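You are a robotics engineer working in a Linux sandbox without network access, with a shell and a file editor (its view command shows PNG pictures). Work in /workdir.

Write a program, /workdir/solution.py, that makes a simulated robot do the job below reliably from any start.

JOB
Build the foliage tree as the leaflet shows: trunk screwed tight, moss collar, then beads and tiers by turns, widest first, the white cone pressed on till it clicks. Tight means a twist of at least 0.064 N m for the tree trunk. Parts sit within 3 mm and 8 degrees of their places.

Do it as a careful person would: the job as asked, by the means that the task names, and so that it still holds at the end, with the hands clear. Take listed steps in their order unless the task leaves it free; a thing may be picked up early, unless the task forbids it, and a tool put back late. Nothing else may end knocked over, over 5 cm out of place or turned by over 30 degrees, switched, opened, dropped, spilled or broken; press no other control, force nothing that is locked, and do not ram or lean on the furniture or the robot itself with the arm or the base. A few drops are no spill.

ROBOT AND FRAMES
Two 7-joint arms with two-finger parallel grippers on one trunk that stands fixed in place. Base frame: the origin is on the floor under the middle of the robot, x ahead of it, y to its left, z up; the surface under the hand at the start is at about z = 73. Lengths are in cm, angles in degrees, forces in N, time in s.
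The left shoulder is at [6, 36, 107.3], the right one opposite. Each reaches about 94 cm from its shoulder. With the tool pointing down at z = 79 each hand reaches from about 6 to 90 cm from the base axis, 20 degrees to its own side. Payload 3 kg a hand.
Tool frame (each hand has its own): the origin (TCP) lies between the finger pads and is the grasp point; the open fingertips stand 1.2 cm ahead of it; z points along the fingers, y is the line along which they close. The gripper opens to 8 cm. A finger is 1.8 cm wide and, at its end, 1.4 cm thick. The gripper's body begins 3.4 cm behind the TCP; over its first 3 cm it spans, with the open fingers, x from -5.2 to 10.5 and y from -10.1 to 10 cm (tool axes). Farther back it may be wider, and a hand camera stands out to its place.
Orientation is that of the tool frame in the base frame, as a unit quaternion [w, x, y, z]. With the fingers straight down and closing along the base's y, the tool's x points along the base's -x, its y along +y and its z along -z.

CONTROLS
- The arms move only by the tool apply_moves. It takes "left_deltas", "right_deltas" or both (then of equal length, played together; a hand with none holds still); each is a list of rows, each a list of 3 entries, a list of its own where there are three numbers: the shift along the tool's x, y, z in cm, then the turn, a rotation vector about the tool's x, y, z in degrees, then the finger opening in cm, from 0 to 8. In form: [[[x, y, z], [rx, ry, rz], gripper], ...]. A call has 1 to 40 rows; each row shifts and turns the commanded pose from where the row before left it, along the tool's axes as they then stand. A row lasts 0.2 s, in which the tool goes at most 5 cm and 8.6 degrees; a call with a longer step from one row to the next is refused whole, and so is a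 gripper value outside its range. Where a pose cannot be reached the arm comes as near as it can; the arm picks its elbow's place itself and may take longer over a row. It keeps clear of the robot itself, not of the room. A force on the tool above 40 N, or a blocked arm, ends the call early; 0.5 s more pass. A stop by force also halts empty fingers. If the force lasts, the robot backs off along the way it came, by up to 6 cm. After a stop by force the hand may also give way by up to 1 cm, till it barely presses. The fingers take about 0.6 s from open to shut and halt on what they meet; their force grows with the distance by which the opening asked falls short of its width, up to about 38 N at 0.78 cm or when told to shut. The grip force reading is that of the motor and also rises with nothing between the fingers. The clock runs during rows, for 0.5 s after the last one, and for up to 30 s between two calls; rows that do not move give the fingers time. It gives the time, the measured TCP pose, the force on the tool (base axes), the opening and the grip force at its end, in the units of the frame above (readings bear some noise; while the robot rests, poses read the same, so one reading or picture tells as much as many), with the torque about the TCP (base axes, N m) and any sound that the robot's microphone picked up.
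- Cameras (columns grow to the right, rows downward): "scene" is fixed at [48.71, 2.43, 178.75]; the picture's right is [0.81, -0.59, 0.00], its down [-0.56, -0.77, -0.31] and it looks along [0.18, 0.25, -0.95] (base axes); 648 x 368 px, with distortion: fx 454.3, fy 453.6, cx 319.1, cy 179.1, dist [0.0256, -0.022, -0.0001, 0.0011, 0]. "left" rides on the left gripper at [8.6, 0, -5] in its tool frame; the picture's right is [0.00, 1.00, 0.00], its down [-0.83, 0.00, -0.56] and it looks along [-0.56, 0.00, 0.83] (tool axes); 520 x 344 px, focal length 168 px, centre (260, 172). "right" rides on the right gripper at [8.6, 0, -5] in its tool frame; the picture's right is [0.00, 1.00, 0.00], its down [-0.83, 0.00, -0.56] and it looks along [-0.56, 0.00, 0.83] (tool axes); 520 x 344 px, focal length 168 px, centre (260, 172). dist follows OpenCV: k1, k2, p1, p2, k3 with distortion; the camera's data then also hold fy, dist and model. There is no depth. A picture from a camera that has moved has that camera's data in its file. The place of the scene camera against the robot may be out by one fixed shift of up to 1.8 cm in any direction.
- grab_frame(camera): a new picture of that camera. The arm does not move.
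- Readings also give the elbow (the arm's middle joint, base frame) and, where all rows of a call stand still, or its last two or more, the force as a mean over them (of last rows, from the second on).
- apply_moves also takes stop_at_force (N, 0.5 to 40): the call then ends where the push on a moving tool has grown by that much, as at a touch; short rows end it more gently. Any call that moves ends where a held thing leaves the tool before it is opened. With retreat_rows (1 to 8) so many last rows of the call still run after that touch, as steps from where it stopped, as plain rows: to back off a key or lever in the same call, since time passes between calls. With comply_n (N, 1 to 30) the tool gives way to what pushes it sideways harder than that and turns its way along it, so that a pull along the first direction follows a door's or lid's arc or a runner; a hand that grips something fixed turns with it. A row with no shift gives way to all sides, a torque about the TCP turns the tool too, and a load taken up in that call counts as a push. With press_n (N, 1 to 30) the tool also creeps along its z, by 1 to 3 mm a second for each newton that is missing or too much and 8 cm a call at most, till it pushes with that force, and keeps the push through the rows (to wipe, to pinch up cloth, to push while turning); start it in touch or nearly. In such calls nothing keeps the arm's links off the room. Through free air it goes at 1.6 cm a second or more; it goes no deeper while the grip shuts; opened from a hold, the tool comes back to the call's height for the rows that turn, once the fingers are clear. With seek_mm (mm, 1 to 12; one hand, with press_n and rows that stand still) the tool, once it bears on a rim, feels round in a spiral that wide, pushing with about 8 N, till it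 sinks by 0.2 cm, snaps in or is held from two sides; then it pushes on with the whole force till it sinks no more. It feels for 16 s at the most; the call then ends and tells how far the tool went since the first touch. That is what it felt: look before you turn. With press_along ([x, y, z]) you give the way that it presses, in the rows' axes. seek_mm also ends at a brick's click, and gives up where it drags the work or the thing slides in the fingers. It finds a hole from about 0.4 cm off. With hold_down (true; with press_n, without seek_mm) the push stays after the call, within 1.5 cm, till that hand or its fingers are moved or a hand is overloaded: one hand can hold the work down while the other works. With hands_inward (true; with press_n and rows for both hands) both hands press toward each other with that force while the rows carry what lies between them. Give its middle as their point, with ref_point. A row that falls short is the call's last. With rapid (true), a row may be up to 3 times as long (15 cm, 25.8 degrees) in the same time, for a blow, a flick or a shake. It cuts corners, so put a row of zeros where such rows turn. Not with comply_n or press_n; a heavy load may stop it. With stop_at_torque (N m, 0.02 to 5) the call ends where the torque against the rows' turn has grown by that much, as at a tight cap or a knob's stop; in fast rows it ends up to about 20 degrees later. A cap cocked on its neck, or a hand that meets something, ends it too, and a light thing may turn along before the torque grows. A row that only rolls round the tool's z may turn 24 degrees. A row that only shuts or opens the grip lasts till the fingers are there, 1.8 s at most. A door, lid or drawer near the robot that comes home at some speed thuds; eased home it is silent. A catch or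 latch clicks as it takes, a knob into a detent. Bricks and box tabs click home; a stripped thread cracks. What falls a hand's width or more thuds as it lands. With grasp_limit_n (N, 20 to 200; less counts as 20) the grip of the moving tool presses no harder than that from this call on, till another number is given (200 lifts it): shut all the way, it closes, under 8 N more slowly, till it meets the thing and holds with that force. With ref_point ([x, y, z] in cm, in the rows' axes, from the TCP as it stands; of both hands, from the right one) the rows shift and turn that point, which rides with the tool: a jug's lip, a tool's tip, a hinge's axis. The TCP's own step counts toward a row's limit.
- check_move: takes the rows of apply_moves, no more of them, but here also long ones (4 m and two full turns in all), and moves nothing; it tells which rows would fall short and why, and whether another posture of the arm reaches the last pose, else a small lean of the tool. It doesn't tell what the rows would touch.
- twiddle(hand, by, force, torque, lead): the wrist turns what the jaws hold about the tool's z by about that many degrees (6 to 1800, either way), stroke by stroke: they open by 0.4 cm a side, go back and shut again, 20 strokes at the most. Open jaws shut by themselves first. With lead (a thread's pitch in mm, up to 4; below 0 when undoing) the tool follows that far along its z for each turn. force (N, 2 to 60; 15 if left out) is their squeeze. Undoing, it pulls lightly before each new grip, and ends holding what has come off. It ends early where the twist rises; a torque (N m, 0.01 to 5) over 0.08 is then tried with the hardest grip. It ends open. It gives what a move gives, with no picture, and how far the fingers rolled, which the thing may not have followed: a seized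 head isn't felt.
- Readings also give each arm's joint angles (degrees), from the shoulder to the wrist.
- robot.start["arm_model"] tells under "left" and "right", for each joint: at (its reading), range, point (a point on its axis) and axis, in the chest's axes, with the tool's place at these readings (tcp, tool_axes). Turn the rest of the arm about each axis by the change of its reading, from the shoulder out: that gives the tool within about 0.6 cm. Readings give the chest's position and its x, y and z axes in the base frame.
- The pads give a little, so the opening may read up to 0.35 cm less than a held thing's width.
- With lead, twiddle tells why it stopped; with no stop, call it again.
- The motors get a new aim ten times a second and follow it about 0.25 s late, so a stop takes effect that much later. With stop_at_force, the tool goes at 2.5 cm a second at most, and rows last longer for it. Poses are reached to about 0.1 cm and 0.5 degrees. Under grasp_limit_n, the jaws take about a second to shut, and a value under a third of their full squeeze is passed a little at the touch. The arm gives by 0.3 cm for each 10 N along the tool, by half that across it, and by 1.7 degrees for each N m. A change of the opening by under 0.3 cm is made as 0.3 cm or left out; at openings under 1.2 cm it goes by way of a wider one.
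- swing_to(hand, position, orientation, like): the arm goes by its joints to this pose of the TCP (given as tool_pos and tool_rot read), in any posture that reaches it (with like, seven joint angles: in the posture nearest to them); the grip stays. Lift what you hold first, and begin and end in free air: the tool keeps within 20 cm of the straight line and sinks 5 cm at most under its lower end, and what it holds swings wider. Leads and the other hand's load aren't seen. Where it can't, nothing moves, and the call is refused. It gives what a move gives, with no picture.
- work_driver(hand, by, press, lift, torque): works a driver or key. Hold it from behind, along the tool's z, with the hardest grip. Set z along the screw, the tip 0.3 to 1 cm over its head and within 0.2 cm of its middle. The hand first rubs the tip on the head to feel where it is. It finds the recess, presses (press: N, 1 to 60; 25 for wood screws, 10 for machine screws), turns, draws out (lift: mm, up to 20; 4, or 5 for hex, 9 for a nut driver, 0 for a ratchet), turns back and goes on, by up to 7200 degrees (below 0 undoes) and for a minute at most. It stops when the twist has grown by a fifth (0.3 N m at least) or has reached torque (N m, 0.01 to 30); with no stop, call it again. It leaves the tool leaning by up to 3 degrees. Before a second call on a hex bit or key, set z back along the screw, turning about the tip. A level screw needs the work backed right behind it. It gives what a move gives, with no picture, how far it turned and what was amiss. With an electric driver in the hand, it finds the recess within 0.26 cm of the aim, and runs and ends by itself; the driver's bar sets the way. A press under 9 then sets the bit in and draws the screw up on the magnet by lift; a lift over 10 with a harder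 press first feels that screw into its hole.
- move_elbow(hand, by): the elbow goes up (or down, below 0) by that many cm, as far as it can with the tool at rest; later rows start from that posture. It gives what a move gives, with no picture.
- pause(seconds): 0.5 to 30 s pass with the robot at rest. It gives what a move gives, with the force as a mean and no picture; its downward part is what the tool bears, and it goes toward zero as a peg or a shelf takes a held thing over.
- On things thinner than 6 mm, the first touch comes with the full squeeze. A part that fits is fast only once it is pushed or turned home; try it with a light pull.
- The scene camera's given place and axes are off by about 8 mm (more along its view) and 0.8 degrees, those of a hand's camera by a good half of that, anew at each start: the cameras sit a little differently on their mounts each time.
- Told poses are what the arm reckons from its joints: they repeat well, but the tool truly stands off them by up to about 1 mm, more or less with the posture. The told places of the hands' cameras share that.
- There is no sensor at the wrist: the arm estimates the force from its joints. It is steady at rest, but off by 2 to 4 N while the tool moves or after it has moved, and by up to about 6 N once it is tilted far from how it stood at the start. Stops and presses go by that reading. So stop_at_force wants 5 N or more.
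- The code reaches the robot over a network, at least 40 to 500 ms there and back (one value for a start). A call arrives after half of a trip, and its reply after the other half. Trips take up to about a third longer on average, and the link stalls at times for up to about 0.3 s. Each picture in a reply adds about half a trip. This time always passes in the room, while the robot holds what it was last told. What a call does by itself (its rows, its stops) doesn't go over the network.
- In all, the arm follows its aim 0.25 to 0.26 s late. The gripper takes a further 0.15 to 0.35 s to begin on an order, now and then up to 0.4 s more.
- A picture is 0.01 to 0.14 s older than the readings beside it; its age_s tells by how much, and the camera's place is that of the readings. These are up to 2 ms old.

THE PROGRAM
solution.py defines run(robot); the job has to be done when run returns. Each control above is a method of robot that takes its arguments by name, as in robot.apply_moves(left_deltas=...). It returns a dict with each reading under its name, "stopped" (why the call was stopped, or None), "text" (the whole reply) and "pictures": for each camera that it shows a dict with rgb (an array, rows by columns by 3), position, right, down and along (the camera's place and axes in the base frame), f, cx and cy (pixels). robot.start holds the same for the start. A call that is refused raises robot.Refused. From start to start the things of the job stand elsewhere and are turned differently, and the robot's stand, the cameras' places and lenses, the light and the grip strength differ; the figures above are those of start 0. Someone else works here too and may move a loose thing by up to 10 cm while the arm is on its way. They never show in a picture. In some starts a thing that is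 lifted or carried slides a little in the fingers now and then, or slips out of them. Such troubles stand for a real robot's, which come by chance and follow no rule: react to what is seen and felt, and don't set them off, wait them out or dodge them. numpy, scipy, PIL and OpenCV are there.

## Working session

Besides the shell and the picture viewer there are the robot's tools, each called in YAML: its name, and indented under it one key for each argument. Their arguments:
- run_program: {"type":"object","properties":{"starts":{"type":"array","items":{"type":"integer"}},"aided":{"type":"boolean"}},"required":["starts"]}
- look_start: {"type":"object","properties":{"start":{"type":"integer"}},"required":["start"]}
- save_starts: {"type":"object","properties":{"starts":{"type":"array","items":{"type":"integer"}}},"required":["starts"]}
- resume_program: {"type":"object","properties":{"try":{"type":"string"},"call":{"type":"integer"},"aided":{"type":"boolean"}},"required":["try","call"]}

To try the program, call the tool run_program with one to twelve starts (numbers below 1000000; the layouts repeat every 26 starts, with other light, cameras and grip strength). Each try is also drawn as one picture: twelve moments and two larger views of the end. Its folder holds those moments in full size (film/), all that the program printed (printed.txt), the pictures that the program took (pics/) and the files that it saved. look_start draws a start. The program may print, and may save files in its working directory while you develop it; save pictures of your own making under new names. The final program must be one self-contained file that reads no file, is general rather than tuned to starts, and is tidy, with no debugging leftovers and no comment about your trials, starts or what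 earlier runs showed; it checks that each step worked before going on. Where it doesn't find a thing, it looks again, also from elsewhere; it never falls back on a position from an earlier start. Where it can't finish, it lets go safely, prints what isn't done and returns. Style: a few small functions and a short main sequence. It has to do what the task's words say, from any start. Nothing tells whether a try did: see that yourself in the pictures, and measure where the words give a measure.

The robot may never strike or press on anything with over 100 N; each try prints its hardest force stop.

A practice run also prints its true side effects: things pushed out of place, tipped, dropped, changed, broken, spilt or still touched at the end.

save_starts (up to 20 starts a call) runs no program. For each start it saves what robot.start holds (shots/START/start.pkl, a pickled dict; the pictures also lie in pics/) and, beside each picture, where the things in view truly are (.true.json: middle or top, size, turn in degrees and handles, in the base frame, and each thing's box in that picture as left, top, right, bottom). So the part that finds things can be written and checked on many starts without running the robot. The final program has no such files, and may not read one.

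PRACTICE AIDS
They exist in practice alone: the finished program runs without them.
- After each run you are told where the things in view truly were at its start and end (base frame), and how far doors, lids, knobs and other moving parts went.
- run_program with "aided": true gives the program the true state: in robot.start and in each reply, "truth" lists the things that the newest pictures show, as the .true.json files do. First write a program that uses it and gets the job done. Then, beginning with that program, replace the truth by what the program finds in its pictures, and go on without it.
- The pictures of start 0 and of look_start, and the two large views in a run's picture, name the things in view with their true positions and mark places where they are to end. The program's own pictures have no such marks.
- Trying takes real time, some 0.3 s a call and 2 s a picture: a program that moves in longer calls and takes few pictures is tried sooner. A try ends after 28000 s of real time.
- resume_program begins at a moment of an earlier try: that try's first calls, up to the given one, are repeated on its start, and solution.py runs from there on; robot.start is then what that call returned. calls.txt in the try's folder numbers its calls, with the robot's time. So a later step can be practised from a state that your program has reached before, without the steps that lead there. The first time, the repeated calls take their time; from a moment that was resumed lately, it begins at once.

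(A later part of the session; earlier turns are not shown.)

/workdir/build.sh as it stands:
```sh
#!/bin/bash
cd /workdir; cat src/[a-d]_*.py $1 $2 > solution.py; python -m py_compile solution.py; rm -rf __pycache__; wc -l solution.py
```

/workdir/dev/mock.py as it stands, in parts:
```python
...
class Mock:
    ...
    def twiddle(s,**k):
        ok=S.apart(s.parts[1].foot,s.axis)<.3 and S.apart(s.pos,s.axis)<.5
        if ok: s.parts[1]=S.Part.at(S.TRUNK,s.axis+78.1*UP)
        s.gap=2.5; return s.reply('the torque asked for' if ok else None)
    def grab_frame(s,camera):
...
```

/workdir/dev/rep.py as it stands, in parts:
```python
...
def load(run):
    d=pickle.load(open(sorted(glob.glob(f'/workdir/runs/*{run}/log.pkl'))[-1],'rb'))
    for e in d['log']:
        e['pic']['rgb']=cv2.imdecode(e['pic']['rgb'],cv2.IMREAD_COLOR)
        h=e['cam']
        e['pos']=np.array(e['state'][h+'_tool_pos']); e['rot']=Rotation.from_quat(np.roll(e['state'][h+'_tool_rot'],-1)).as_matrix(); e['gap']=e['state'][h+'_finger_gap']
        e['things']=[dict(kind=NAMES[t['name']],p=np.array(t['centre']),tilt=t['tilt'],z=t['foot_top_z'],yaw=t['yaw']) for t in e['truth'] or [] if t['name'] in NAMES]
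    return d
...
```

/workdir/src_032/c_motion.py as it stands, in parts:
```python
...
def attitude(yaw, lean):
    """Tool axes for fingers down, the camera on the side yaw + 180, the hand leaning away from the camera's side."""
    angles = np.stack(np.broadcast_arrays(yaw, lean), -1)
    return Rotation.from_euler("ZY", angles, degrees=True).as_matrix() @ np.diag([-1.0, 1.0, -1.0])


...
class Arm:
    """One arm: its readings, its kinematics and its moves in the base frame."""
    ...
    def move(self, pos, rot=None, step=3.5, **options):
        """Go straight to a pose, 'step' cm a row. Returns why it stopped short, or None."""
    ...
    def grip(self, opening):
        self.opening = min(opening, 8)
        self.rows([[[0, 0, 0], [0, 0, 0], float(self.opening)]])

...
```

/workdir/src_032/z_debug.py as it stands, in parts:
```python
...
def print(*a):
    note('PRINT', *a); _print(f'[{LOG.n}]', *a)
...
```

```bash
cd /workdir; for r in 005_start1 006_start1 008_start1 009_start1; do echo == $r; grep -n "twiddle" runs/$r/solution.py | cut -c1-200; cut -c1-260 runs/$r/printed.txt | head -40; done; tail -25 runs/008_start1/solution.py;  tail -25 runs/009_start1/solution.py
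```

```text
== 005_start1
75:        r=L.call('twiddle',hand='left',by=1800,force=15,torque=0.08,lead=1.25)
t=2.3 right p=[57.98 -6.02 99.98] err [-0.02 -0.02 -0.02] [ 0.33 -0.01 -0.16] F=[-1.5, 0.9, -0.2] M=[-0.07, 0.16, -0.1] gap=7.99 gf=0.1 q=[22.0, 9.4, 7.3, 120.1, 5.6, 41.9, -34.9] stop=None
t=3.9 right p=[61.99 -0.04 91.99] err [-0.01 -0.04 -0.01] [-0.25 -0.06  0.49] F=[-0.5, -1.0, 0.1] M=[0.11, 0.04, -0.28] gap=7.99 gf=0.0 q=[15.4, 25.4, 17.1, 114.9, 23.0, 23.2, -59.7] stop=None
t=6.2 left p=[ 67.7   15.97 100.04] err [ 0.   -0.03  0.04] [-0.11  0.23  0.  ] F=[-0.2, 0.7, -0.8] M=[0.09, -0.01, -0.03] gap=4.0 gf=0.1 q=[9.9, 21.4, 9.2, 100.2, -3.9, 58.9, 20.5] stop=None
t=9.4 left p=[67.69 16.06 91.98] err [-0.01  0.06 -0.02] [0. 0. 0.] F=[-1.9, 1.1, -0.3] M=[0.1, -0.08, 0.0] gap=4.0 gf=0.1 q=[10.3, 27.2, 8.4, 104.2, -5.1, 49.0, 21.1] stop=None
t=12.8 left p=[67.77 16.06 86.7 ] err [0.07 0.06 0.  ] [0.34 0.23 0.  ] F=[-2.0, 0.6, -0.8] M=[0.07, -0.2, 0.03] gap=4.0 gf=0.0 q=[10.5, 32.4, 8.0, 104.5, -5.6, 43.6, 21.2] stop=None
t=14.7 left p=[67.73 16.06 86.71]  F=[-1.4, 1.0, -0.3] M=[0.07, -0.15, 0.0] gap=1.53 gf=27.9 q=[10.5, 32.3, 8.0, 104.6, -5.6, 43.5, 21.3] stop=None
t=16.6 left p=[67.68 15.95 93.53] err [-0.02 -0.05  0.03] [-0.34 -0.11  0.  ] F=[-1.6, 0.2, -2.7] M=[0.08, -0.14, 0.0] gap=1.53 gf=27.9 q=[10.5, 25.9, 8.3, 103.6, -5.1, 50.8, 21.2] stop=None
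   T tree trunk [67.7, 16.0, 88.5] yaw -90.0 tilt 0 [80.9, 96.1]
t=20.5 left p=[67.72 27.54 92.96] err [ 0.02  0.04 -0.04] [ 0.11  0.11 -0.23] F=[0.1, 0.7, -1.0] M=[-0.04, 0.08, -0.06] gap=1.53 gf=28.1 q=[2.3, 22.3, 5.9, 110.1, -2.8, 47.8, 9.9] stop=None
   T tree trunk [67.7, 27.5, 88.0] yaw -90.0 tilt 0 [80.4, 95.5]
t=24.4 left p=[67.71 27.54 91.11] err [0.01 0.04 1.11] [ 0.    0.11 -0.23] F=[-0.4, -0.7, -1.7] M=[0.17, -0.14, 0.1] gap=1.53 gf=27.4 q=[2.4, 24.0, 5.7, 110.6, -3.2, 45.6, 10.1] stop=stopped in row 11 (left hand): the force on the tool changed by as much as wa
   T tree trunk [67.7, 27.5, 86.1] yaw -90.0 tilt 0 [78.5, 93.7]
pause {'seconds': 0.5} 
    []
t=26.0 left p=[67.71 27.54 91.11]  F=[-0.1, -0.7, -1.7] M=[0.16, -0.12, 0.1] gap=1.53 gf=28.0 q=[2.4, 24.0, 5.7, 110.6, -3.2, 45.6, 10.1] stop=None
twiddle {'hand': 'left', 'by': 1800, 'force': 15, 'torque': 0.08, 'lead': 1.25} 
    ['fingers rolled: 1056.0', 'strokes: 8', 'stopped: the twist at the wrist rose to the torque asked for']
t=95.3 left p=[67.65 27.48 90.7 ]  F=[-0.5, 0.0, -1.7] M=[0.18, 0.08, 0.07] gap=2.56 gf=0.1 q=[-12.1, 25.8, 21.3, 110.6, -13.3, 45.8, -97.8] stop=the twist at the wrist rose to the torque asked for
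   T tree trunk [67.7, 27.5, 85.7] yaw -80.0 tilt 0 [78.1, 93.3]
   T concrete tree base [67.7, 27.5, 76.8] yaw -90.0 tilt 0 [74.1, 79.5]
== 006_start1
t=96.4 left p=[67.7  27.5  97.73] err [0.04 0.02 0.01] [0. 0. 0.] F=[-2.6, -0.7, -2.3] M=[0.22, -0.09, 0.05] gap=3.94 gf=0.1 q=[-13.4, 19.7, 23.1, 108.3, -9.9, 53.8, -100.1] stop=None
t=100.2 left p=[67.66 27.47 98.94] err [-0.04 -0.03 -0.06] [0.34 0.11 0.  ] F=[-1.7, 1.2, -1.8] M=[0.04, -0.07, -0.05] gap=3.94 gf=0.1 q=[0.1, 17.6, 8.3, 107.7, -2.7, 55.0, 9.7] stop=None
t=105.5 left p=[67.23 40.01 77.59] err [ 0.03  0.01 -0.01] [0.46 0.11 0.23] F=[-0.2, 0.0, -0.9] M=[0.17, -0.08, 0.05] gap=7.54 gf=0.1 q=[-7.1, 38.0, 3.2, 111.4, -3.0, 30.8, -2.2] stop=None
t=107.3 left p=[67.19 40.05 75.49] err [-0.01  0.05  0.04] [-0.34  0.   -0.34] F=[-1.4, 1.0, -0.2] M=[0.09, -0.11, 0.04] gap=7.54 gf=0.0 q=[-6.1, 40.7, 2.3, 110.7, -3.6, 28.8, -0.9] stop=None
t=110.1 left p=[67.17 40.06 75.49]  F=[-1.4, 0.9, -0.2] M=[0.1, -0.11, 0.04] gap=5.35 gf=16.8 q=[-6.1, 40.7, 2.3, 110.7, -3.6, 28.7, -0.9] stop=None
t=115.0 left p=[67.72 27.48 96.52] err [ 0.02 -0.02  0.02] [-0.34 -0.23  0.  ] F=[-0.4, -0.8, -2.7] M=[0.21, 0.04, 0.05] gap=5.29 gf=15.3 q=[1.4, 19.3, 7.1, 109.0, -3.6, 51.7, 10.3] stop=None
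   T {'name': 'moss collar', 'centre': [67.7, 27.4, 95.6], 'size': [5.4, 5.4, 1.0], 'yaw': -98.0, 'tilt': 0, 'foot_top_z': [95.1, 96.1]}
t=118.7 left p=[67.72 27.46 90.69] err [ 0.02 -0.04  0.09] [-0.11  0.11 -0.11] F=[-0.8, -0.8, -0.3] M=[0.21, -0.07, 0.02] gap=5.29 gf=15.1 q=[1.6, 24.5, 6.7, 110.6, -4.0, 45.2, 10.5] stop=None
apply_moves {'left_deltas': [[[0, 0, 0], [0, 0, 0], 6.49], [[0, 0, 0], [0, 0, 0], 6.49], [[0, 0, 0], [0, 0, 0], 6.49]]} 
    ["left joints allow a turn about the tool's z of: [250.0, -140.0]", 'heard: thud']
t=120.9 left p=[67.72 27.46 90.69]  F=[-0.7, -1.0, -0.2] M=[0.21, -0.07, 0.03] gap=6.5 gf=0.0 q=[1.6, 24.5, 6.7, 110.6, -4.0, 45.3, 10.5] stop=None
   T moss collar [67.7, 27.5, 78.6] 0 [78.1, 79.1]
   T tree trunk [67.7, 27.5, 85.7] 0 [78.1, 93.3]
   T concrete tree base [67.7, 27.5, 76.8] 0 [74.1, 79.5]
t=131.4 left p=[70.23  9.02 77.86] err [0.03 0.02 0.06] [ 0.36  0.02 -0.09] F=[-1.1, 0.4, -1.1] M=[0.1, -0.01, 0.02] gap=4.48 gf=0.1 q=[1.8, 52.8, 25.0, 88.4, -27.7, 45.1, 8.1] stop=None
t=133.2 left p=[70.18  9.01 75.5 ] err [-0.02  0.01  0.  ] [-0.11  0.03  0.38] F=[-2.5, 0.3, -0.8] M=[0.16, -0.15, 0.02] gap=4.48 gf=0.1 q=[2.9, 55.3, 23.7, 87.3, -28.8, 43.5, 8.2] stop=None
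t=135.7 left p=[70.19  9.03 75.51]  F=[-2.5, 0.1, -1.2] M=[0.16, -0.16, 0.05] gap=2.38 gf=16.9 q=[2.9, 55.3, 23.7, 87.3, -28.8, 43.5, 8.2] stop=None
t=142.6 left p=[67.73 27.46 96.53] err [ 0.03 -0.04  0.03] [0.23 0.   0.  ] F=[-0.6, -0.3, -1.9] M=[0.16, 0.06, -0.06] gap=2.38 gf=16.6 q=[-14.4, 20.9, 24.1, 108.7, -10.3, 52.5, 14.6] stop=None
   T {'name': 'spacer bead', 'centre': [67.8, 27.5, 95.7], 'size': [2.6, 2.6, 1.2], 'yaw': -66.0, 'tilt': 0, 'foot_top_z': [95.1, 96.3]}
t=145.3 left p=[67.71 27.51 93.34] err [0.01 0.01 2.74] [0.23 0.   0.  ] F=[0.8, 2.9, -0.9] M=[-0.05, 0.17, 0.04] gap=2.38 gf=17.1 q=[-13.6, 23.6, 23.0, 109.9, -11.7, 48.8, 15.5] stop=stopped in row 8 (left hand): the force on the tool changed by as much as wa
apply_moves {'left_deltas': [[[0, 0, 0], [0, 0, 0], 3.58], [[0, 0, 0], [0, 0, 0], 3.58], [[0, 0, 0], [0, 0, 0], 3.58]]} 
    ["left joints allow a turn about the tool's z of: [250.0, -110.0]", 'heard: thud', 'stops so far: 1, the hardest at 40 N']
t=147.5 left p=[67.72 27.5  93.35]  F=[1.2, 1.4, -0.7] M=[0.07, 0.16, 0.01] gap=3.56 gf=0.1 q=[-13.4, 23.7, 22.9, 109.5, -12.1, 49.4, 15.8] stop=None
   T moss collar [67.7, 27.5, 78.6] 0 [78.1, 79.1]
   T spacer bead [67.7, 27.5, 79.7] 0 [79.1, 80.3]
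   T tree trunk [67.7, 27.5, 85.7] 0 [78.1, 93.3]
   T concrete tree base [67.7, 27.5, 76.8] 0 [74.1, 79.5]
t=157.0 left p=[82.72 58.01 78.92] err [0.02 0.01 0.02] [ 0.14 -0.29 -0.4 ] F=[-1.7, 1.2, -1.7] M=[0.04, -0.12, 0.03] gap=4.97 gf=0.0 q=[-22.8, 63.5, 10.4, 64.0, -12.7, 43.2, 5.9] stop=None
t=159.4 left p=[82.68 58.04 77.13] err [-0.02  0.04  0.09] [-0.09  0.02  0.2 ] F=[0.2, 0.0, 1.6] M=[0.09, 0.01, 0.04] gap=4.97 gf=0.0 q=[-22.4, 65.9, 10.1, 62.3, -12.9, 42.8, 5.5] stop=None
t=162.0 left p=[82.67 58.   77.09]  F=[0.1, 0.2, 2.1] M=[0.07, 0.03, 0.09] gap=2.61 gf=16.5 q=[-22.5, 65.9, 10.1, 62.3, -12.8, 42.8, 5.5] stop=None
t=170.2 left p=[67.66 27.47 96.55] err [-0.04 -0.03  0.05] [-0.01 -0.1  -0.11] F=[-1.6, 0.0, -1.0] M=[0.2, -0.09, 0.01] gap=2.59 gf=15.8 q=[-12.8, 16.5, 21.5, 117.6, -12.0, 37.6, 16.4] stop=None
   T {'name': 'widest tier', 'centre': [67.7, 27.5, 94.7], 'size': [15.0, 15.0, 2.3], 'yaw': -106.0, 'tilt': 0, 'foot_top_z': [93.5, 95.9]}
t=173.7 left p=[67.67 27.49 90.95] err [-0.03 -0.01  0.04] [0.02 0.36 0.23] F=[0.4, -0.3, -1.5] M=[0.13, 0.1, -0.01] gap=2.59 gf=15.9 q=[-12.9, 22.5, 21.1, 118.3, -17.0, 32.0, 19.5] stop=None
apply_moves {'left_deltas': [[[0, 0, 0], [0, 0, 0], 3.79], [[0, 0, 0], [0, 0, 0], 3.79], [[0, 0, 0], [0, 0, 0], 3.79]]} 
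    ["left joints allow a turn about the tool's z of: [250.0, -150.0]", 'stops so far: 1, the hardest at 40 N']
t=175.8 left p=[67.67 27.48 90.94]  F=[0.4, -0.2, -1.3] M=[0.14, 0.1, -0.01] gap=3.8 gf=0.0 q=[-12.9, 22.5, 21.1, 118.3, -17.0, 32.0, 19.6] stop=None
   T moss collar [67.7, 27.5, 78.6] 0 [78.1, 79.1]
   T widest tier [67.7, 27.5, 80.5] 0 [79.4, 81.7]
   T spacer bead [67.7, 27.5, 79.7] 0 [79.1, 80.3]
   T tree trunk [67.7, 27.5, 85.7] 0 [78.1, 93.3]
== 008_start1
75:        r=L.call('twiddle',hand='left',by=1800 if t<.07 else 90,force=15,torque=t,lead=1.25); tr()
t=24.9 left p=[67.86 27.47 92.61] err [ 0.06 -0.03  0.01] [-0.34 -0.46  0.34] F=[-0.1, 0.1, -1.4] M=[0.01, -0.02, -0.05] gap=1.53 gf=27.5 q=[2.5, 22.7, 5.8, 110.3, -3.5, 46.9, 9.9] stop=None
t=28.1 left p=[67.73 27.5  91.1 ] err [-0.07  0.    0.6 ] [ 0.11  0.   -0.23] F=[-1.9, -0.9, -1.4] M=[0.14, -0.1, 0.05] gap=1.53 gf=27.9 q=[2.4, 24.0, 5.7, 110.6, -3.2, 45.5, 10.1] stop=stopped in row 12 (left hand): the force on the tool changed by as much as
t=32.1 left p=[67.92 27.52 92.58] err [ 0.02  0.02 -0.02] [ 0.11  0.11 -0.23] F=[-1.7, 0.9, -0.8] M=[0.03, -0.24, -0.01] gap=1.53 gf=28.0 q=[2.4, 22.9, 5.8, 109.8, -3.0, 47.5, 9.9] stop=None
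t=35.2 left p=[67.86 27.5  91.13] err [-0.04  0.    0.63] [-0.23 -0.34  0.34] F=[-1.1, 0.5, -0.4] M=[0.03, 0.01, 0.0] gap=1.53 gf=28.3 q=[2.6, 24.1, 5.6, 110.5, -3.5, 45.3, 9.9] stop=stopped in row 11 (left hand): the force on the tool changed by as much as wa
t=40.3 left p=[67.99 27.44 92.63] err [-0.01 -0.06  0.03] [0.11 0.23 0.46] F=[-0.7, 0.2, -2.2] M=[0.05, 0.06, -0.02] gap=1.53 gf=27.9 q=[2.4, 23.1, 5.9, 109.5, -2.9, 47.8, 9.4] stop=None
t=43.6 left p=[67.97 27.51 91.15] err [-0.03  0.01  0.65] [ 0.    0.11 -0.11] F=[-1.1, 1.6, 0.0] M=[0.14, 0.08, -0.02] gap=1.53 gf=28.0 q=[2.6, 24.4, 5.6, 109.9, -3.2, 46.0, 10.0] stop=stopped in row 13 (left hand): the force on the tool changed by as much as 
t=48.6 left p=[67.74 27.65 92.58] err [ 0.04  0.   -0.02] [ 0.11 -0.23  0.46] F=[-0.3, 2.1, -1.3] M=[-0.09, -0.04, -0.02] gap=1.53 gf=27.6 q=[2.3, 22.5, 5.8, 110.5, -2.9, 46.9, 9.2] stop=None
t=50.8 left p=[67.74 27.67 92.09] err [0.04 0.02 1.59] [ 0.11 -0.23  0.46] F=[-0.1, 0.6, 0.0] M=[0.03, 0.03, -0.03] gap=1.53 gf=27.5 q=[2.3, 23.0, 5.7, 110.6, -3.0, 46.3, 9.2] stop=stopped in row 7 (left hand): the force on the tool changed by as much as was a
t=54.6 left p=[67.67 27.75 92.6 ] err [-0.03  0.    0.  ] [0.11 0.23 0.  ] F=[0.6, 0.6, -1.6] M=[0.17, 0.07, -0.07] gap=1.53 gf=27.9 q=[2.3, 22.5, 5.7, 110.4, -2.8, 47.4, 9.4] stop=None
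t=56.9 left p=[67.72 27.73 92.13] err [ 0.02 -0.02  1.63] [0.11 0.23 0.  ] F=[0.6, 1.9, -2.6] M=[0.02, 0.0, -0.09] gap=1.53 gf=28.3 q=[2.3, 23.0, 5.6, 110.4, -2.9, 46.9, 9.4] stop=stopped in row 7 (left hand): the force on the tool changed by as much as was as
t=62.0 left p=[67.66 27.18 92.62] err [-0.04  0.03  0.02] [-0.23 -0.23  0.  ] F=[-1.0, -0.6, -1.4] M=[0.2, -0.06, -0.11] gap=1.53 gf=28.0 q=[2.9, 22.5, 5.6, 110.4, -3.3, 47.0, 10.3] stop=None
t=64.3 left p=[67.71 27.16 92.13] err [0.01 0.01 1.63] [0.11 0.23 0.  ] F=[0.4, 0.3, -0.5] M=[0.08, 0.05, 0.01] gap=1.53 gf=27.7 q=[2.8, 23.2, 5.7, 110.2, -2.9, 46.9, 10.0] stop=stopped in row 8 (left hand): the force on the tool changed by as much as was aske
t=67.2 left p=[67.71 27.51 92.61] err [0.01 0.01 0.01] [ 0.11 -0.57  0.11] F=[-1.0, 1.2, -2.5] M=[0.06, -0.01, 0.08] gap=1.53 gf=28.0 q=[2.5, 22.4, 5.7, 110.8, -2.9, 46.4, 9.7] stop=None
t=69.2 left p=[67.77 27.47 92.12] err [ 0.07 -0.03  1.62] [-0.34 -0.23  0.11] F=[-1.0, -1.0, -0.5] M=[0.14, -0.02, 0.11] gap=1.53 gf=27.8 q=[2.8, 23.1, 5.5, 110.4, -3.3, 46.5, 10.1] stop=stopped in row 6 (left hand): the force on the tool changed by as much as
   T tree trunk [67.7, 27.5, 87.1] yaw -91.0 tilt 1 [79.5, 94.7]
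   T concrete tree base [67.9, 27.4, 76.8] yaw -90.0 tilt 0 [74.1, 79.5]
twiddle {'hand': 'left', 'by': 1800, 'force': 15, 'torque': 0.064, 'lead': 1.25} 
    ['fingers rolled: 1010.0', 'strokes: 8']
t=138.8 left p=[67.9  27.49 91.7 ]  F=[-0.5, 0.8, -1.9] M=[0.06, 0.06, 0.04] gap=2.54 gf=0.1 q=[-11.4, 25.0, 20.6, 110.0, -11.7, 46.8, -94.2] stop=None
   T tree trunk [67.9, 27.4, 85.8] yaw -20.0 tilt 0 [78.2, 93.4]
   T concrete tree base [67.9, 27.4, 76.8] yaw -90.0 tilt 0 [74.1, 79.5]
twiddle {'hand': 'left', 'by': 90, 'force': 15, 'torque': 0.08, 'lead': 1.25} 
    ['fingers rolled: 90.0', 'strokes: 2']
t=147.3 left p=[67.94 27.43 91.68]  F=[-0.5, 0.9, -1.0] M=[0.02, 0.06, 0.03] gap=2.54 gf=0.1 q=[-24.9, 28.6, 35.6, 109.4, -21.7, 48.7, -177.6] stop=None
   T tree trunk [67.9, 27.4, 85.8] yaw -109.0 tilt 0 [78.2, 93.4]
   T concrete tree base [67.9, 27.4, 76.8] yaw -90.0 tilt 0 [74.1, 79.5]
twiddle {'hand': 'left', 'by': 90, 'force': 15, 'torque': 0.1, 'lead': 1.25} 
    ['fingers rolled: 90.0', 'strokes: 2']
t=161.5 left p=[67.94 27.44 91.67]  F=[-0.4, 0.1, -2.2] M=[0.1, -0.04, 0.04] gap=2.54 gf=0.0 q=[-29.8, 30.3, 40.9, 109.3, -25.6, 49.3, -205.2] stop=None
   T tree trunk [67.9, 27.4, 85.7] yaw 160.0 tilt 0 [78.2, 93.3]
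   T concrete tree base [67.9, 27.4, 76.8] yaw -90.0 tilt 0 [74.1, 79.5]
twiddle {'hand': 'left', 'by': 90, 'force': 15, 'torque': 0.12, 'lead': 1.25} 
    ['fingers rolled: 90.0', 'strokes: 2']
t=181.9 left p=[67.93 27.44 91.65]  F=[-0.9, 0.0, -1.5] M=[0.16, 0.01, 0.1] gap=2.56 gf=0.0 q=[-25.2, 28.7, 35.9, 109.3, -21.9, 48.9, -177.5] stop=None
   T tree trunk [67.9, 27.4, 85.7] yaw 71.0 tilt 0 [78.1, 93.3]
   T concrete tree base [67.9, 27.4, 76.8] yaw -90.0 tilt 0 [74.1, 79.5]
twiddle {'hand': 'left', 'by': 90, 'force': 15, 'torque': 0.15, 'lead': 1.25} 
    ['fingers rolled: 90.0', 'strokes: 2']
t=197.2 left p=[67.91 27.47 91.63]  F=[-0.1, 1.6, -0.8] M=[0.0, 0.1, 0.04] gap=2.54 gf=0.1 q=[-30.0, 30.6, 41.2, 109.1, -25.9, 49.8, -205.1] stop=None
   T tree trunk [67.8, 27.6, 85.7] yaw 37.0 tilt 0 [78.1, 93.3]
== 009_start1
79:        r=L.call('twiddle',hand='left',by=60,force=30,torque=t,lead=1.25); tr()
apply_moves {'left_deltas': [[[0, 0, 0], [0, 0, -10], 2.6], [[0, 0, 0], [0, 0, -10], 2.6], [[0, 0, 0], [0, 0, -10], 2.6]]} 
    ["left joints allow a turn about the tool's z of: [160.0, -230.0]"]
t=96.6 left p=[67.68 27.5  90.68]  F=[0.1, -0.1, -1.6] M=[0.16, 0.15, 0.03] gap=2.56 gf=0.1 q=[-7.4, 25.1, 16.3, 110.8, -10.4, 45.3, -69.7] stop=None
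apply_moves {'left_deltas': [[[0, 0, 0], [0, 0, 2], 2.6], [[0, 0, 0], [0, 0, 2], 2.6], [[0, 0, 0], [0, 0, 2], 2.6]]} 
    ["left joints allow a turn about the tool's z of: [160.0, -230.0]"]
t=98.0 left p=[67.65 27.46 90.7 ]  F=[-2.2, 0.8, -1.5] M=[0.08, -0.13, 0.02] gap=2.56 gf=0.0 q=[-8.3, 25.2, 17.3, 110.8, -10.9, 45.4, -75.5] stop=None
pause {'seconds': 0.5} 
    []
t=99.3 left p=[67.65 27.47 90.7 ]  F=[-2.2, 0.8, -1.4] M=[0.08, -0.13, 0.03] gap=2.56 gf=0.0 q=[-8.3, 25.2, 17.3, 110.8, -10.9, 45.4, -75.5] stop=None
t=100.6 left p=[67.66 27.47 90.7 ]  F=[-1.8, 1.0, -1.5] M=[0.05, -0.12, 0.02] gap=1.53 gf=27.9 q=[-8.3, 25.3, 17.3, 110.7, -10.9, 45.5, -75.5] stop=None
pause {'seconds': 0.5} 
    []
t=101.9 left p=[67.66 27.47 90.7 ]  F=[-1.8, 1.0, -1.5] M=[0.04, -0.12, 0.03] gap=1.53 gf=28.1 q=[-8.3, 25.3, 17.3, 110.7, -10.9, 45.5, -75.5] stop=None
   T tree trunk [67.6, 27.5, 85.7] yaw -80.0 tilt 0 [78.1, 93.3]
   T concrete tree base [67.7, 27.5, 76.8] yaw -90.0 tilt 0 [74.1, 79.5]
apply_moves {'left_deltas': [[[0, 0, 0], [0, 0, 1], 0], [[0, 0, 0], [0, 0, 1], 0], [[0, 0, 0], [0, 0, 1], 0], [[0, 0, 0], [0, 0, 0], 0], [[0, 0, 0], [0, 0, 0], 0], [[0, 0, 0], [0, 0, 0], 0]]} 
    ["left joints allow a turn about the tool's z of: [160.0, -210.0]"]
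t=104.4 left p=[67.67 27.47 90.7 ]  F=[-0.8, 0.1, -0.8] M=[0.18, -0.06, 0.12] gap=1.53 gf=28.3 q=[-8.8, 25.3, 17.8, 110.7, -11.2, 45.5, -78.2] stop=None
apply_moves {'left_deltas': [[[0, 0, 0], [0, 0, 1], 0], [[0, 0, 0], [0, 0, 1], 0], [[0, 0, 0], [0, 0, 1], 0], [[0, 0, 0], [0, 0, 0], 0], [[0, 0, 0], [0, 0, 0], 0], [[0, 0, 0], [0, 0, 0], 0]]} 
    ["left joints allow a turn about the tool's z of: [150.0, -240.0]"]
t=106.4 left p=[67.67 27.48 90.69]  F=[-0.4, -0.8, -1.7] M=[0.27, -0.07, 0.12] gap=1.53 gf=28.6 q=[-9.3, 25.4, 18.3, 110.7, -11.5, 45.5, -81.1] stop=None
   T tree trunk [67.7, 27.5, 85.7] yaw -86.0 tilt 0 [78.1, 93.3]
   T concrete tree base [67.7, 27.5, 76.8] yaw -90.0 tilt 0 [74.1, 79.5]
apply_moves {'left_deltas': [[[0, 0, 0], [0, 0, 1], 0], [[0, 0, 0], [0, 0, 1], 0], [[0, 0, 0], [0, 0, 1], 0], [[0, 0, 0], [0, 0, 0], 0], [[0, 0, 0], [0, 0, 0], 0], [[0, 0, 0], [0, 0, 0], 0]]} 
    ["left joints allow a turn about the tool's z of: [150.0, -240.0]"]
t=108.7 left p=[67.66 27.48 90.69]  F=[-1.3, 0.5, -1.7] M=[0.06, -0.01, 0.17] gap=1.53 gf=28.3 q=[-9.7, 25.5, 18.8, 110.7, -11.8, 45.6, -83.7] stop=None
apply_moves {'left_deltas': [[[0, 0, 0], [0, 0, 1], 0], [[0, 0, 0], [0, 0, 1], 0], [[0, 0, 0], [0, 0, 1], 0], [[0, 0, 0], [0, 0, 0], 0], [[0, 0, 0], [0, 0, 0], 0], [[0, 0, 0], [0, 0, 0], 0]]} 
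    ["left joints allow a turn about the tool's z of: [150.0, -220.0]"]
t=110.7 left p=[67.66 27.47 90.69]  F=[-1.6, -0.1, -1.8] M=[0.1, -0.05, 0.25] gap=1.55 gf=27.9 q=[-10.2, 25.5, 19.3, 110.7, -12.1, 45.6, -86.6] stop=None
   T tree trunk [67.7, 27.5, 85.7] yaw -91.0 tilt 0 [78.1, 93.3]
   T concrete tree base [67.7, 27.5, 76.8] yaw -90.0 tilt 0 [74.1, 79.5]
t=112.4 left p=[67.66 27.47 90.69]  F=[-1.7, -0.2, -1.8] M=[0.1, -0.08, 0.15] gap=2.65 gf=0.1 q=[-10.2, 25.5, 19.3, 110.7, -12.1, 45.6, -86.6] stop=None
pause {'seconds': 0.5} 
    []
t=113.7 left p=[67.66 27.47 90.69]  F=[-1.8, -0.2, -1.8] M=[0.11, -0.08, 0.15] gap=2.65 gf=0.1 q=[-10.2, 25.5, 19.3, 110.7, -12.1, 45.6, -86.6] stop=None
t=115.1 left p=[67.66 27.47 90.69]  F=[-1.7, -0.2, -1.7] M=[0.11, -0.08, 0.13] gap=1.55 gf=27.5 q=[-10.2, 25.5, 19.3, 110.7, -12.1, 45.6, -86.6] stop=None
apply_moves {'left_deltas': [[[0, 0, 0], [0, 0, 1], 0], [[0, 0, 0], [0, 0, 1], 0], [[0, 0, 0], [0, 0, 1], 0], [[0, 0, 0], [0, 0, 1], 0], [[0, 0, 0], [0, 0, 1], 0], [[0, 0, 0], [0, 0, 1], 0], [[0, 0, 0], [0, 0, 1], 0], [[0, 0, 0], [0, 0, 1], 0], [[0, 0, 0], [0,
    ["left joints allow a turn about the tool's z of: [150.0, -220.0]", 'stopped in row 2 (left hand): the torque grew by the amount asked; the commanded pose is now the measured one']
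t=116.2 left p=[67.66 27.48 90.69]  F=[-2.2, 1.0, -1.2] M=[0.05, -0.1, 0.13] gap=1.55 gf=28.4 q=[-10.2, 25.5, 19.3, 110.7, -12.1, 45.6, -86.7] stop=stopped in row 2 (left hand): the torque grew by the amount asked; the commanded pose is now the measured one
   T tree trunk [67.7, 27.5, 85.7] yaw -90.0 tilt 0 [78.1, 93.3]
        R=s.R if R is None else R
        s.go(p,R,say=False)
        for i in range(n):
            if np.linalg.norm(s.p-p)<0.04: break
            s.go(p,R,say=False)
        s.say(np.array(p),R)
    def call(s,f,**kw):
        r=getattr(s.r,f)(**kw); s.last=r
        print(f,kw,'\n   ',[l for l in r['text'].split('\n') if not l.startswith(('left_','right_','chest','clock','truth'))]); s.say(); return r
def truth(r,*names):
    for t in r.get('truth',[]):
        if any(n in t['name'] for n in names): print('   T',t['name'],t['centre'],'yaw',t['yaw'],'tilt',t['tilt'],t['foot_top_z'])
def run(robot):
    L=Arm(robot,'left'); L.g=0
    def tr():
        truth(robot.grab_frame(camera='left'),'trunk','base')
    for dx,dy in [(.1,0),(.2,0),(.3,0),(0,.15),(0,.25),(0,-.35),(0,0)]:
        L.go([67.7+dx,27.5+dy,92.6],ori(),say=False)
        L.fine(np.array([67.7+dx,27.5+dy,92.6]),ori())
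        L.go([67.7+dx,27.5+dy,90.5],ori(),step=0.15,stop_at_force=6)
        if dx+dy==0: break
        L.go(L.p+[0,0,92.6-L.p[2]],say=False)
    tr()
    for t in [0.064,0.08,0.1,0.12,0.15,0.2,0.3,0.45]:
        r=L.call('twiddle',hand='left',by=1800 if t<.07 else 90,force=15,torque=t,lead=1.25); tr()
            s.go(p,R,say=False)
        s.say(np.array(p),R)
    def call(s,f,**kw):
        r=getattr(s.r,f)(**kw); s.last=r
        print(f,kw,'\n   ',[l for l in r['text'].split('\n') if not l.startswith(('left_','right_','chest','clock','truth'))]); s.say(); return r
def truth(r,*names):
    for t in r.get('truth',[]):
        if any(n in t['name'] for n in names): print('   T',t['name'],t['centre'],'yaw',t['yaw'],'tilt',t['tilt'],t['foot_top_z'])
def run(robot):
    L=Arm(robot,'left'); L.g=2.6
    def tr():
        truth(robot.grab_frame(camera='left'),'trunk','base')
    L.call('apply_moves',left_deltas=[[[0,0,0],[0,0,-10],2.6]]*3)
    L.call('apply_moves',left_deltas=[[[0,0,0],[0,0,2],2.6]]*3)
    L.call('pause',seconds=.5)
    L.grip(0); L.call('pause',seconds=.5); tr()
    for i in range(4):
        L.call('apply_moves',left_deltas=[[[0,0,0],[0,0,1],0]]*3+[[[0,0,0],[0,0,0],0]]*3); 
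        if i%2: tr()
    L.grip(2.6);L.call('pause',seconds=.5)
    L.grip(0)
    L.call('apply_moves',left_deltas=[[[0,0,0],[0,0,1],0]]*15,stop_at_torque=0.1); tr()
    L.grip(2.6)
    for t in [0.08,0.1,0.12]:
        r=L.call('twiddle',hand='left',by=60,force=30,torque=t,lead=1.25); tr()
```

```bash
cd /workdir; grep -A4 "^twiddle" runs/008_start1/printed.txt | grep -v "^t=\|^--" | tail -16 | cut -c1-200; echo; grep -A4 "^twiddle" runs/009_start1/printed.txt | grep -v "^t=\|^--" | cut -c1-200; python - <<'E'
import glob,pickle
for d in sorted(glob.glob('runs/02[234]_start*')+glob.glob('runs/018_start*')):
    try: log=pickle.load(open(d+'/log.pkl','rb'))['log']
    except: continue
    for e in log:
        if e.get('truth') and e['done']>=1:
            b=[x for x in e['truth'] if x['name']=='concrete tree base']; t=[x for x in e['truth'] if x['name']=='tree trunk']
            if b and t:
                print(d[5:],b[0]['yaw'],round((t[0]['yaw']-b[0]['yaw']+180)%360-180),end=' | '); break
E
grep -B3 -A3 " twidd " runs/023_start240/notes.txt runs/022_start10/notes.txt | cut -c1-260
```

```text
twiddle {'hand': 'left', 'by': 90, 'force': 15, 'torque': 0.15, 'lead': 1.25} 
    ['fingers rolled: 90.0', 'strokes: 2']
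   T tree trunk [67.8, 27.6, 85.7] yaw 37.0 tilt 0 [78.1, 93.3]
   T concrete tree base [67.8, 27.6, 76.8] yaw -92.0 tilt 0 [74.1, 79.5]
twiddle {'hand': 'left', 'by': 90, 'force': 15, 'torque': 0.2, 'lead': 1.25} 
    ['fingers rolled: 90.0', 'strokes: 2']
   T tree trunk [67.8, 27.6, 85.7] yaw 34.0 tilt 0 [78.1, 93.3]
   T concrete tree base [67.8, 27.6, 76.8] yaw -95.0 tilt 0 [74.1, 79.5]
twiddle {'hand': 'left', 'by': 90, 'force': 15, 'torque': 0.3, 'lead': 1.25} 
    ['fingers rolled: 90.0', 'strokes: 2']
   T tree trunk [67.6, 27.6, 85.7] yaw 28.0 tilt 0 [78.1, 93.3]
   T concrete tree base [67.6, 27.6, 76.8] yaw -101.0 tilt 0 [74.1, 79.5]
twiddle {'hand': 'left', 'by': 90, 'force': 15, 'torque': 0.45, 'lead': 1.25} 
    ['fingers rolled: 90.0', 'strokes: 2']
   T tree trunk [67.4, 27.7, 85.7] yaw -4.0 tilt 0 [78.1, 93.3]
   T concrete tree base [67.4, 27.7, 76.8] yaw -133.0 tilt 0 [74.1, 79.5]

twiddle {'hand': 'left', 'by': 60, 'force': 30, 'torque': 0.08, 'lead': 1.25} 
    ['fingers rolled: 1.0', 'strokes: 2', 'stopped: the twist at the wrist rose to the torque asked for']
   T tree trunk [67.6, 27.6, 85.7] yaw -86.0 tilt 0 [78.1, 93.3]
   T concrete tree base [67.6, 27.6, 76.8] yaw -92.0 tilt 0 [74.1, 79.5]
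twiddle {'hand': 'left', 'by': 60, 'force': 30, 'torque': 0.1, 'lead': 1.25} 
    ['fingers rolled: 2.0', 'strokes: 2', 'stopped: the twist at the wrist rose to the torque asked for']
   T tree trunk [67.6, 27.6, 85.7] yaw -89.0 tilt 0 [78.1, 93.3]
   T concrete tree base [67.6, 27.6, 76.8] yaw -92.0 tilt 0 [74.1, 79.5]
twiddle {'hand': 'left', 'by': 60, 'force': 30, 'torque': 0.12, 'lead': 1.25} 
    ['fingers rolled: 2.0', 'strokes: 2', 'stopped: the twist at the wrist rose to the torque asked for']
   T tree trunk [67.6, 27.6, 85.7] yaw -91.0 tilt 0 [78.1, 93.3]
   T concrete tree base [67.6, 27.6, 76.8] yaw -92.0 tilt 0 [74.1, 79.5]
018_start0 -95.0 10 | 018_start1 -90.0 -10 | 018_start113 -96.0 18 | 018_start114 -97.0 11 | 018_start115 -92.0 12 | 018_start117 -91.0 5 | 018_start118 -90.0 30 | 018_start119 -91.0 19 | 018_start3 -101.0 5 | 018_start4 -93.0 5 | 018_start5 -92.0 18 | 022_start10 -146.0 -3 | 022_start115 -95.0 -1 | 022_start117 -93.0 6 | 022_start2 -93.0 -14 | 022_start206 -89.0 23 | 022_start219 -92.0 17 | 022_start226 -98.0 19 | 022_start230 -94.0 7 | 022_start239 -91.0 6 | 022_start3 -91.0 5 | 022_start5 -110.0 -45 | 022_start9 -90.0 16 | 023_start240 -152.0 -5 | 023_start241 -94.0 61 | 023_start242 -91.0 -5 | 023_start243 -91.0 -35 | 023_start244 -92.0 5 | 023_start245 -92.0 5 | 023_start246 -94.0 27 | 023_start247 -95.0 6 | 023_start248 -94.0 5 | 023_start249 -90.0 135 | 023_start250 -92.0 6 | 023_start251 -93.0 15 | 024_start252 -94.0 5 | 024_start253 -92.0 17 | 024_start254 -92.0 18 | 024_start255 -91.0 18 | 024_start256 -93.0 5 | 024_start257 -97.0 18 | 024_start258 -92.0 12 | 024_start259 -95.0 7 | 024_start260 -93.0 6 | 024_start261 -95.0 26 | 024_start262 -93.0 5 | 024_start263 -92.0 18 | runs/023_start240/notes.txt-  #249 479s apply screw_trunk/straddle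 [67.46, 27.63, 95.66] gap 5.98 F [-0.3, 0.3, 1.4] q [7, 19, 0, 110, 0, 50, -172] 
runs/023_start240/notes.txt-  #250 480s pause screw_trunk/straddle [67.45, 27.62, 95.67] gap 5.98 F [-0.3, 0.2, 1.4] q [7, 19, 0, 110, 0, 50, -172] 
runs/023_start240/notes.txt-  #251 484s apply screw_trunk/straddle [67.39, 27.55, 91.17] gap 5.98 F [-1.5, -0.6, 1.7] q [7, 23, 1, 112, -1, 45, -172] 
runs/023_start240/notes.txt:  #252 545s twidd screw_trunk [67.6, 27.44, 90.89] gap 2.55 F [1.0, 0.3, -0.9] q [-19, 27, 29, 110, -18, 48, -180] fingers rolled: 920.0 | strokes: 6
runs/023_start240/notes.txt:  #253 580s twidd screw_trunk [67.58, 27.35, 90.85] gap 2.55 F [-0.2, 0.0, -1.2] q [-10, 25, 20, 111, -11, 46, -113] fingers rolled: 221.0 | strokes: 5 | stopped: the twist at the wrist rose to the torque asked for
runs/023_start240/notes.txt-  #254 581s apply screw_trunk/release [67.58, 27.34, 90.85] gap 5.96 F [-0.2, 0.0, -1.2] q [-10, 25, 20, 111, -11, 46, -113] 
runs/023_start240/notes.txt-  #255 582s apply screw_trunk/release [67.57, 27.37, 96.8] gap 5.96 F [-0.2, 0.1, -0.9] q [-11, 20, 21, 109, -9, 53, -115] 
runs/023_start240/notes.txt-  #256 583s apply inspect/look_closely [67.61, 27.28, 103.1] gap 7.95 F [-0.6, 1.2, -1.4] q [-12, 16, 22, 105, -7, 61, -116] 
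--
runs/022_start10/notes.txt-  #247 477s apply screw_trunk/straddle [67.6, 27.46, 95.68] gap 5.98 F [0.6, -1.7, 0.7] q [8, 20, 0, 110, 0, 51, -172] 
runs/022_start10/notes.txt-  #248 478s pause screw_trunk/straddle [67.61, 27.46, 95.72] gap 5.98 F [0.7, -1.8, 0.7] q [8, 20, 0, 110, 0, 51, -172] 
runs/022_start10/notes.txt-  #249 482s apply screw_trunk/straddle [67.54, 27.5, 91.14] gap 5.98 F [1.3, -0.5, -0.5] q [7, 24, 0, 111, 0, 45, -172] 
runs/022_start10/notes.txt:  #250 542s twidd screw_trunk [67.63, 27.43, 90.82] gap 2.55 F [0.8, -0.1, -0.6] q [-19, 27, 29, 111, -18, 46, -181] fingers rolled: 920.0 | strokes: 6
runs/022_start10/notes.txt:  #251 576s twidd screw_trunk [67.65, 27.54, 90.66] gap 2.55 F [1.4, -1.6, -0.8] q [-9, 25, 18, 111, -11, 45, -109] fingers rolled: 195.0 | strokes: 5 | stopped: the twist at the wrist rose to the torque asked for
runs/022_start10/notes.txt-  #252 577s apply screw_trunk/release [67.65, 27.54, 90.66] gap 5.95 F [1.4, -1.6, -0.8] q [-9, 25, 18, 111, -11, 45, -109] 
runs/022_start10/notes.txt-  #253 578s apply screw_trunk/release [67.6, 27.52, 96.62] gap 5.95 F [1.5, -1.3, -0.8] q [-10, 20, 20, 109, -8, 52, -111] 
runs/022_start10/notes.txt-  #254 579s apply inspect/look_closely [67.6, 27.48, 103.18] gap 7.96 F [2.1, -0.8, -0.7] q [-11, 15, 20, 105, -6, 60, -112] 
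```

```bash
cd /workdir; cat > dev/x2.py <<'E'

def run(robot):
    arm = Arm(robot, "left")
    rot = attitude(0.0, 0.0)
    arm.grip(0)
    arm.move(np.array([59.0, 27.5, 100]), rot)
    arm.move(np.array([59.0, 27.5, 76.8]), rot, stop_at_force=10)
    arm.move(np.array([65.0, 27.5, 76.8]), rot, step=0.5, stop_at_force=20)
    arm.move(np.array([60.0, 27.5, 76.8]), rot, step=0.5)
    arm.opening = 8
    arm.move(np.array([60.0, 27.5, 100]), rot)
    arm.move(np.array([58.0, 42, 96]), attitude(-50.0, 35.0))
E
./build.sh dev/x2.py
```

```text
1064 solution.py
```

run_program:
  starts: [1]
  aided: true

```text
start 1: the program ran to its end; ended at 22 s after 7 calls; force stops 0; side effects: none; picture: runs/033_start1/film.png
truly, at the start (base frame, cm): moss collar middle [67.2, 40.0, 74.6], turned -90.0 degrees; spacer bead middle [79.7, 33.3, 74.7], turned -90.0 degrees; widest tier middle [82.7, 58.0, 75.2], turned -90.0 degrees; spacer bead middle [79.6, 27.5, 74.7], turned -90.0 degrees; wide tier middle [83.7, -3.5, 74.9], turned -90.0 degrees; spacer bead middle [79.7, 21.7, 74.7], turned -90.0 degrees; middle tier middle [81.7, 11.3, 75.2], turned -90.0 degrees; spacer bead middle [70.2, 9.0, 74.7], turned -90.0 degrees; narrow tier middle [79.7, 42.7, 74.9], turned -90.0 degrees; spacer bead middle [72.3, 3.0, 74.7], turned -90.0 degrees; narrowest tier middle [69.2, 50.0, 75.2], turned -90.0 degrees; tree trunk middle [67.7, 16.0, 81.7], turned -90.0 degrees; white cone topper middle [85.4, 30.5, 76.2], turned -90.0 degrees; concrete tree base middle [67.7, 27.5, 76.8], turned -90.0 degrees
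truly, at the end (base frame, cm): moss collar middle [67.2, 40.0, 74.6], turned -90.0 degrees; spacer bead middle [79.7, 33.3, 74.7], turned -90.0 degrees; widest tier middle [82.7, 58.0, 75.2], turned -90.0 degrees; spacer bead middle [79.6, 27.5, 74.7], turned -90.0 degrees; wide tier middle [83.7, -3.5, 74.9], turned -90.0 degrees; spacer bead middle [79.7, 21.7, 74.7], turned -90.0 degrees; middle tier middle [81.7, 11.3, 75.2], turned -90.0 degrees; spacer bead middle [70.2, 9.0, 74.7], turned -90.0 degrees; narrow tier middle [79.7, 42.7, 74.9], turned -90.0 degrees; spacer bead middle [72.3, 3.0, 74.7], turned -90.0 degrees; narrowest tier middle [69.2, 50.0, 75.2], turned -90.0 degrees; tree trunk middle [67.7, 16.0, 81.7], turned -90.0 degrees; white cone topper middle [85.4, 30.5, 76.2], turned -90.0 degrees; concrete tree base middle [68.6, 27.4, 76.8], turned -91.0 degrees; tree board middle [76.2, 27.5, 75.0], turned -90.0 degrees
```

```bash
cd /workdir; ./build.sh; cmp solution.py solution_032.py; ls runs/033_start1/film
```

```text
1052 solution.py
00_0s.png
01_0s.png
02_14s.png
03_14s.png
04_14s.png
05_14s.png
06_20s.png
07_20s.png
08_20s.png
09_20s.png
10_22s.png
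11_22s.png
```

View /workdir/runs/033_start1/film.png

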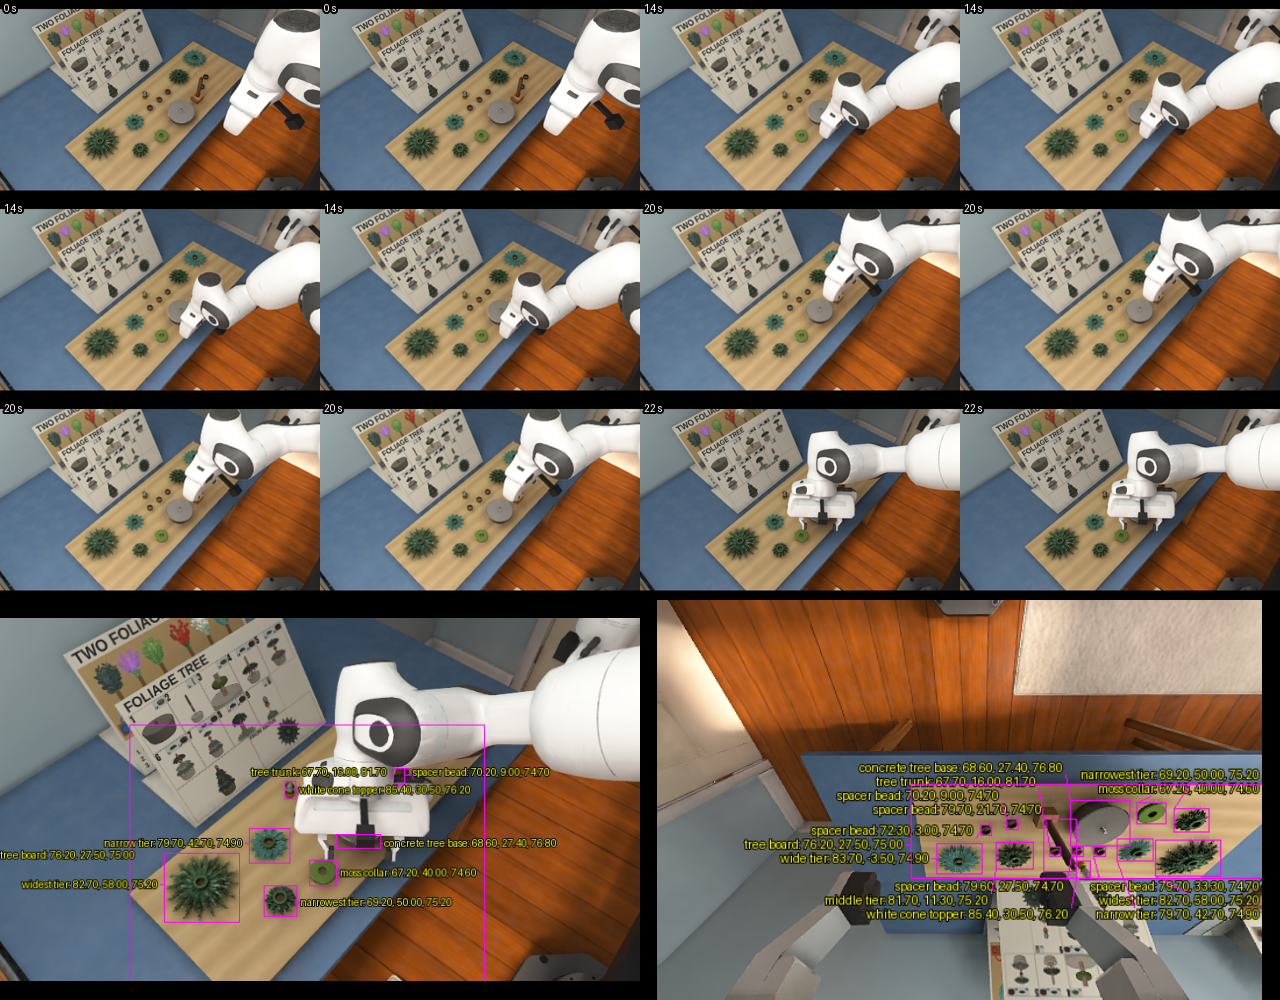

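```bash
cd /workdir; sed -n 205,213p runs/032_start330/calls.txt; cat > dev/x3.py <<'E'

def run(robot):
    def tell(tag, r):
        t = {x["name"]: x for x in robot.grab_frame(camera="left")["truth"]}
        print(tag, r["left_tool_pos"], r["left_force"], [l for l in r["text"].split("\n") if l.startswith(("fingers", "strokes", "stopped"))],
              [(t[n]["centre"], t[n]["yaw"]) for n in ("concrete tree base", "tree trunk") if n in t])
    tell("start", robot.start)
    for i in range(4):
        r = robot.twiddle(hand="left", by=1800, force=15, torque=TORQUE, lead=LEAD)
        tell(i, r)
        if r["stopped"]: break
E
(cat dev/x3.py; echo "TORQUE, LEAD = 0.11, 3") > solution.py
```

```text
205 445.6 s apply_moves
206 447.0 s swing_to
207 450.6 s apply_moves
208 451.8 s pause
209 455.5 s apply_moves
210 520.0 s twiddle
211 570.1 s twiddle
212 571.6 s apply_moves
213 572.7 s apply_moves
```

resume_program:
  try: "032_start330"
  call: 209
  aided: true

```text
start 330: the program ran to its end; ended at 547 s after 5 calls; force stops 0; side effects: none; picture: runs/034_start330/film.png
truly, at the start (base frame, cm): moss collar middle [67.2, 40.0, 74.6], turned -90.0 degrees; spacer bead middle [79.7, 33.3, 74.7], turned -90.0 degrees; widest tier middle [82.7, 58.0, 75.2], turned -90.0 degrees; spacer bead middle [79.6, 27.5, 74.7], turned -90.0 degrees; wide tier middle [83.7, -3.5, 74.9], turned -90.0 degrees; spacer bead middle [79.7, 21.7, 74.7], turned -90.0 degrees; middle tier middle [81.7, 11.3, 75.2], turned -90.0 degrees; spacer bead middle [70.2, 9.0, 74.7], turned -90.0 degrees; narrow tier middle [79.7, 42.7, 74.9], turned -90.0 degrees; spacer bead middle [72.3, 3.0, 74.7], turned -90.0 degrees; narrowest tier middle [69.2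, 50.0, 75.2], turned -90.0 degrees; tree trunk middle [67.7, 16.0, 81.7], turned -90.0 degrees; white cone topper middle [85.4, 30.5, 76.2], turned -90.0 degrees; concrete tree base middle [67.7, 27.5, 76.8], turned -90.0 degrees; tree board middle [76.2, 27.5, 75.0], turned -90.0 degrees
truly, at the end (base frame, cm): moss collar middle [67.2, 40.0, 74.6], turned -90.0 degrees; spacer bead middle [79.7, 33.3, 74.7], turned -90.0 degrees; widest tier middle [82.7, 58.0, 75.2], turned -90.0 degrees; spacer bead middle [65.4, 4.3, 74.7], turned -40.0 degrees; wide tier middle [83.7, -3.5, 74.9], turned -90.0 degrees; spacer bead middle [69.7, -3.0, 74.7], turned -102.0 degrees; middle tier middle [81.7, 11.3, 75.2], turned -90.0 degrees; spacer bead middle [70.2, 9.0, 74.7], turned -90.0 degrees; narrow tier middle [79.7, 42.7, 74.9], turned -90.0 degrees; spacer bead middle [72.3, 3.0, 74.7], turned -90.0 degrees; narrowest tier middle [69.2, 50.0, 75.2], turned -90.0 degrees; tree trunk middle [67.7, 27.5, 85.7], turned -71.0 degrees; white cone topper middle [68.3, 58.3, 76.2], turned -78.0 degrees; concrete tree base middle [67.7, 27.5, 76.8], turned -90.0 degrees; tree board middle [76.2, 27.5, 75.0], turned -90.0 degrees; tree leaflet middle [104.3, 28.9, 86.3], turned -90.0 degrees
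start [67.54, 27.58, 91.18] [0.7, -0.4, 3.0] [] [([67.7, 27.5, 76.8], -90.0), ([67.7, 27.5, 86.1], -79.0)]
0 [67.6, 27.43, 90.85] [-0.1, -0.1, 2.9] ['fingers rolled: 920.0', 'strokes: 6'] [([67.7, 27.5, 76.8], -90.0), ([67.7, 27.5, 85.8], 79.0)]
1 [67.63, 27.43, 90.8] [0.2, 1.3, 2.6] ['fingers rolled: 137.0', 'strokes: 3', 'stopped: the twist at the wrist rose to the torque asked for'] [([67.7, 27.5, 76.8], -90.0), ([67.7, 27.5, 85.7], -71.0)]
```

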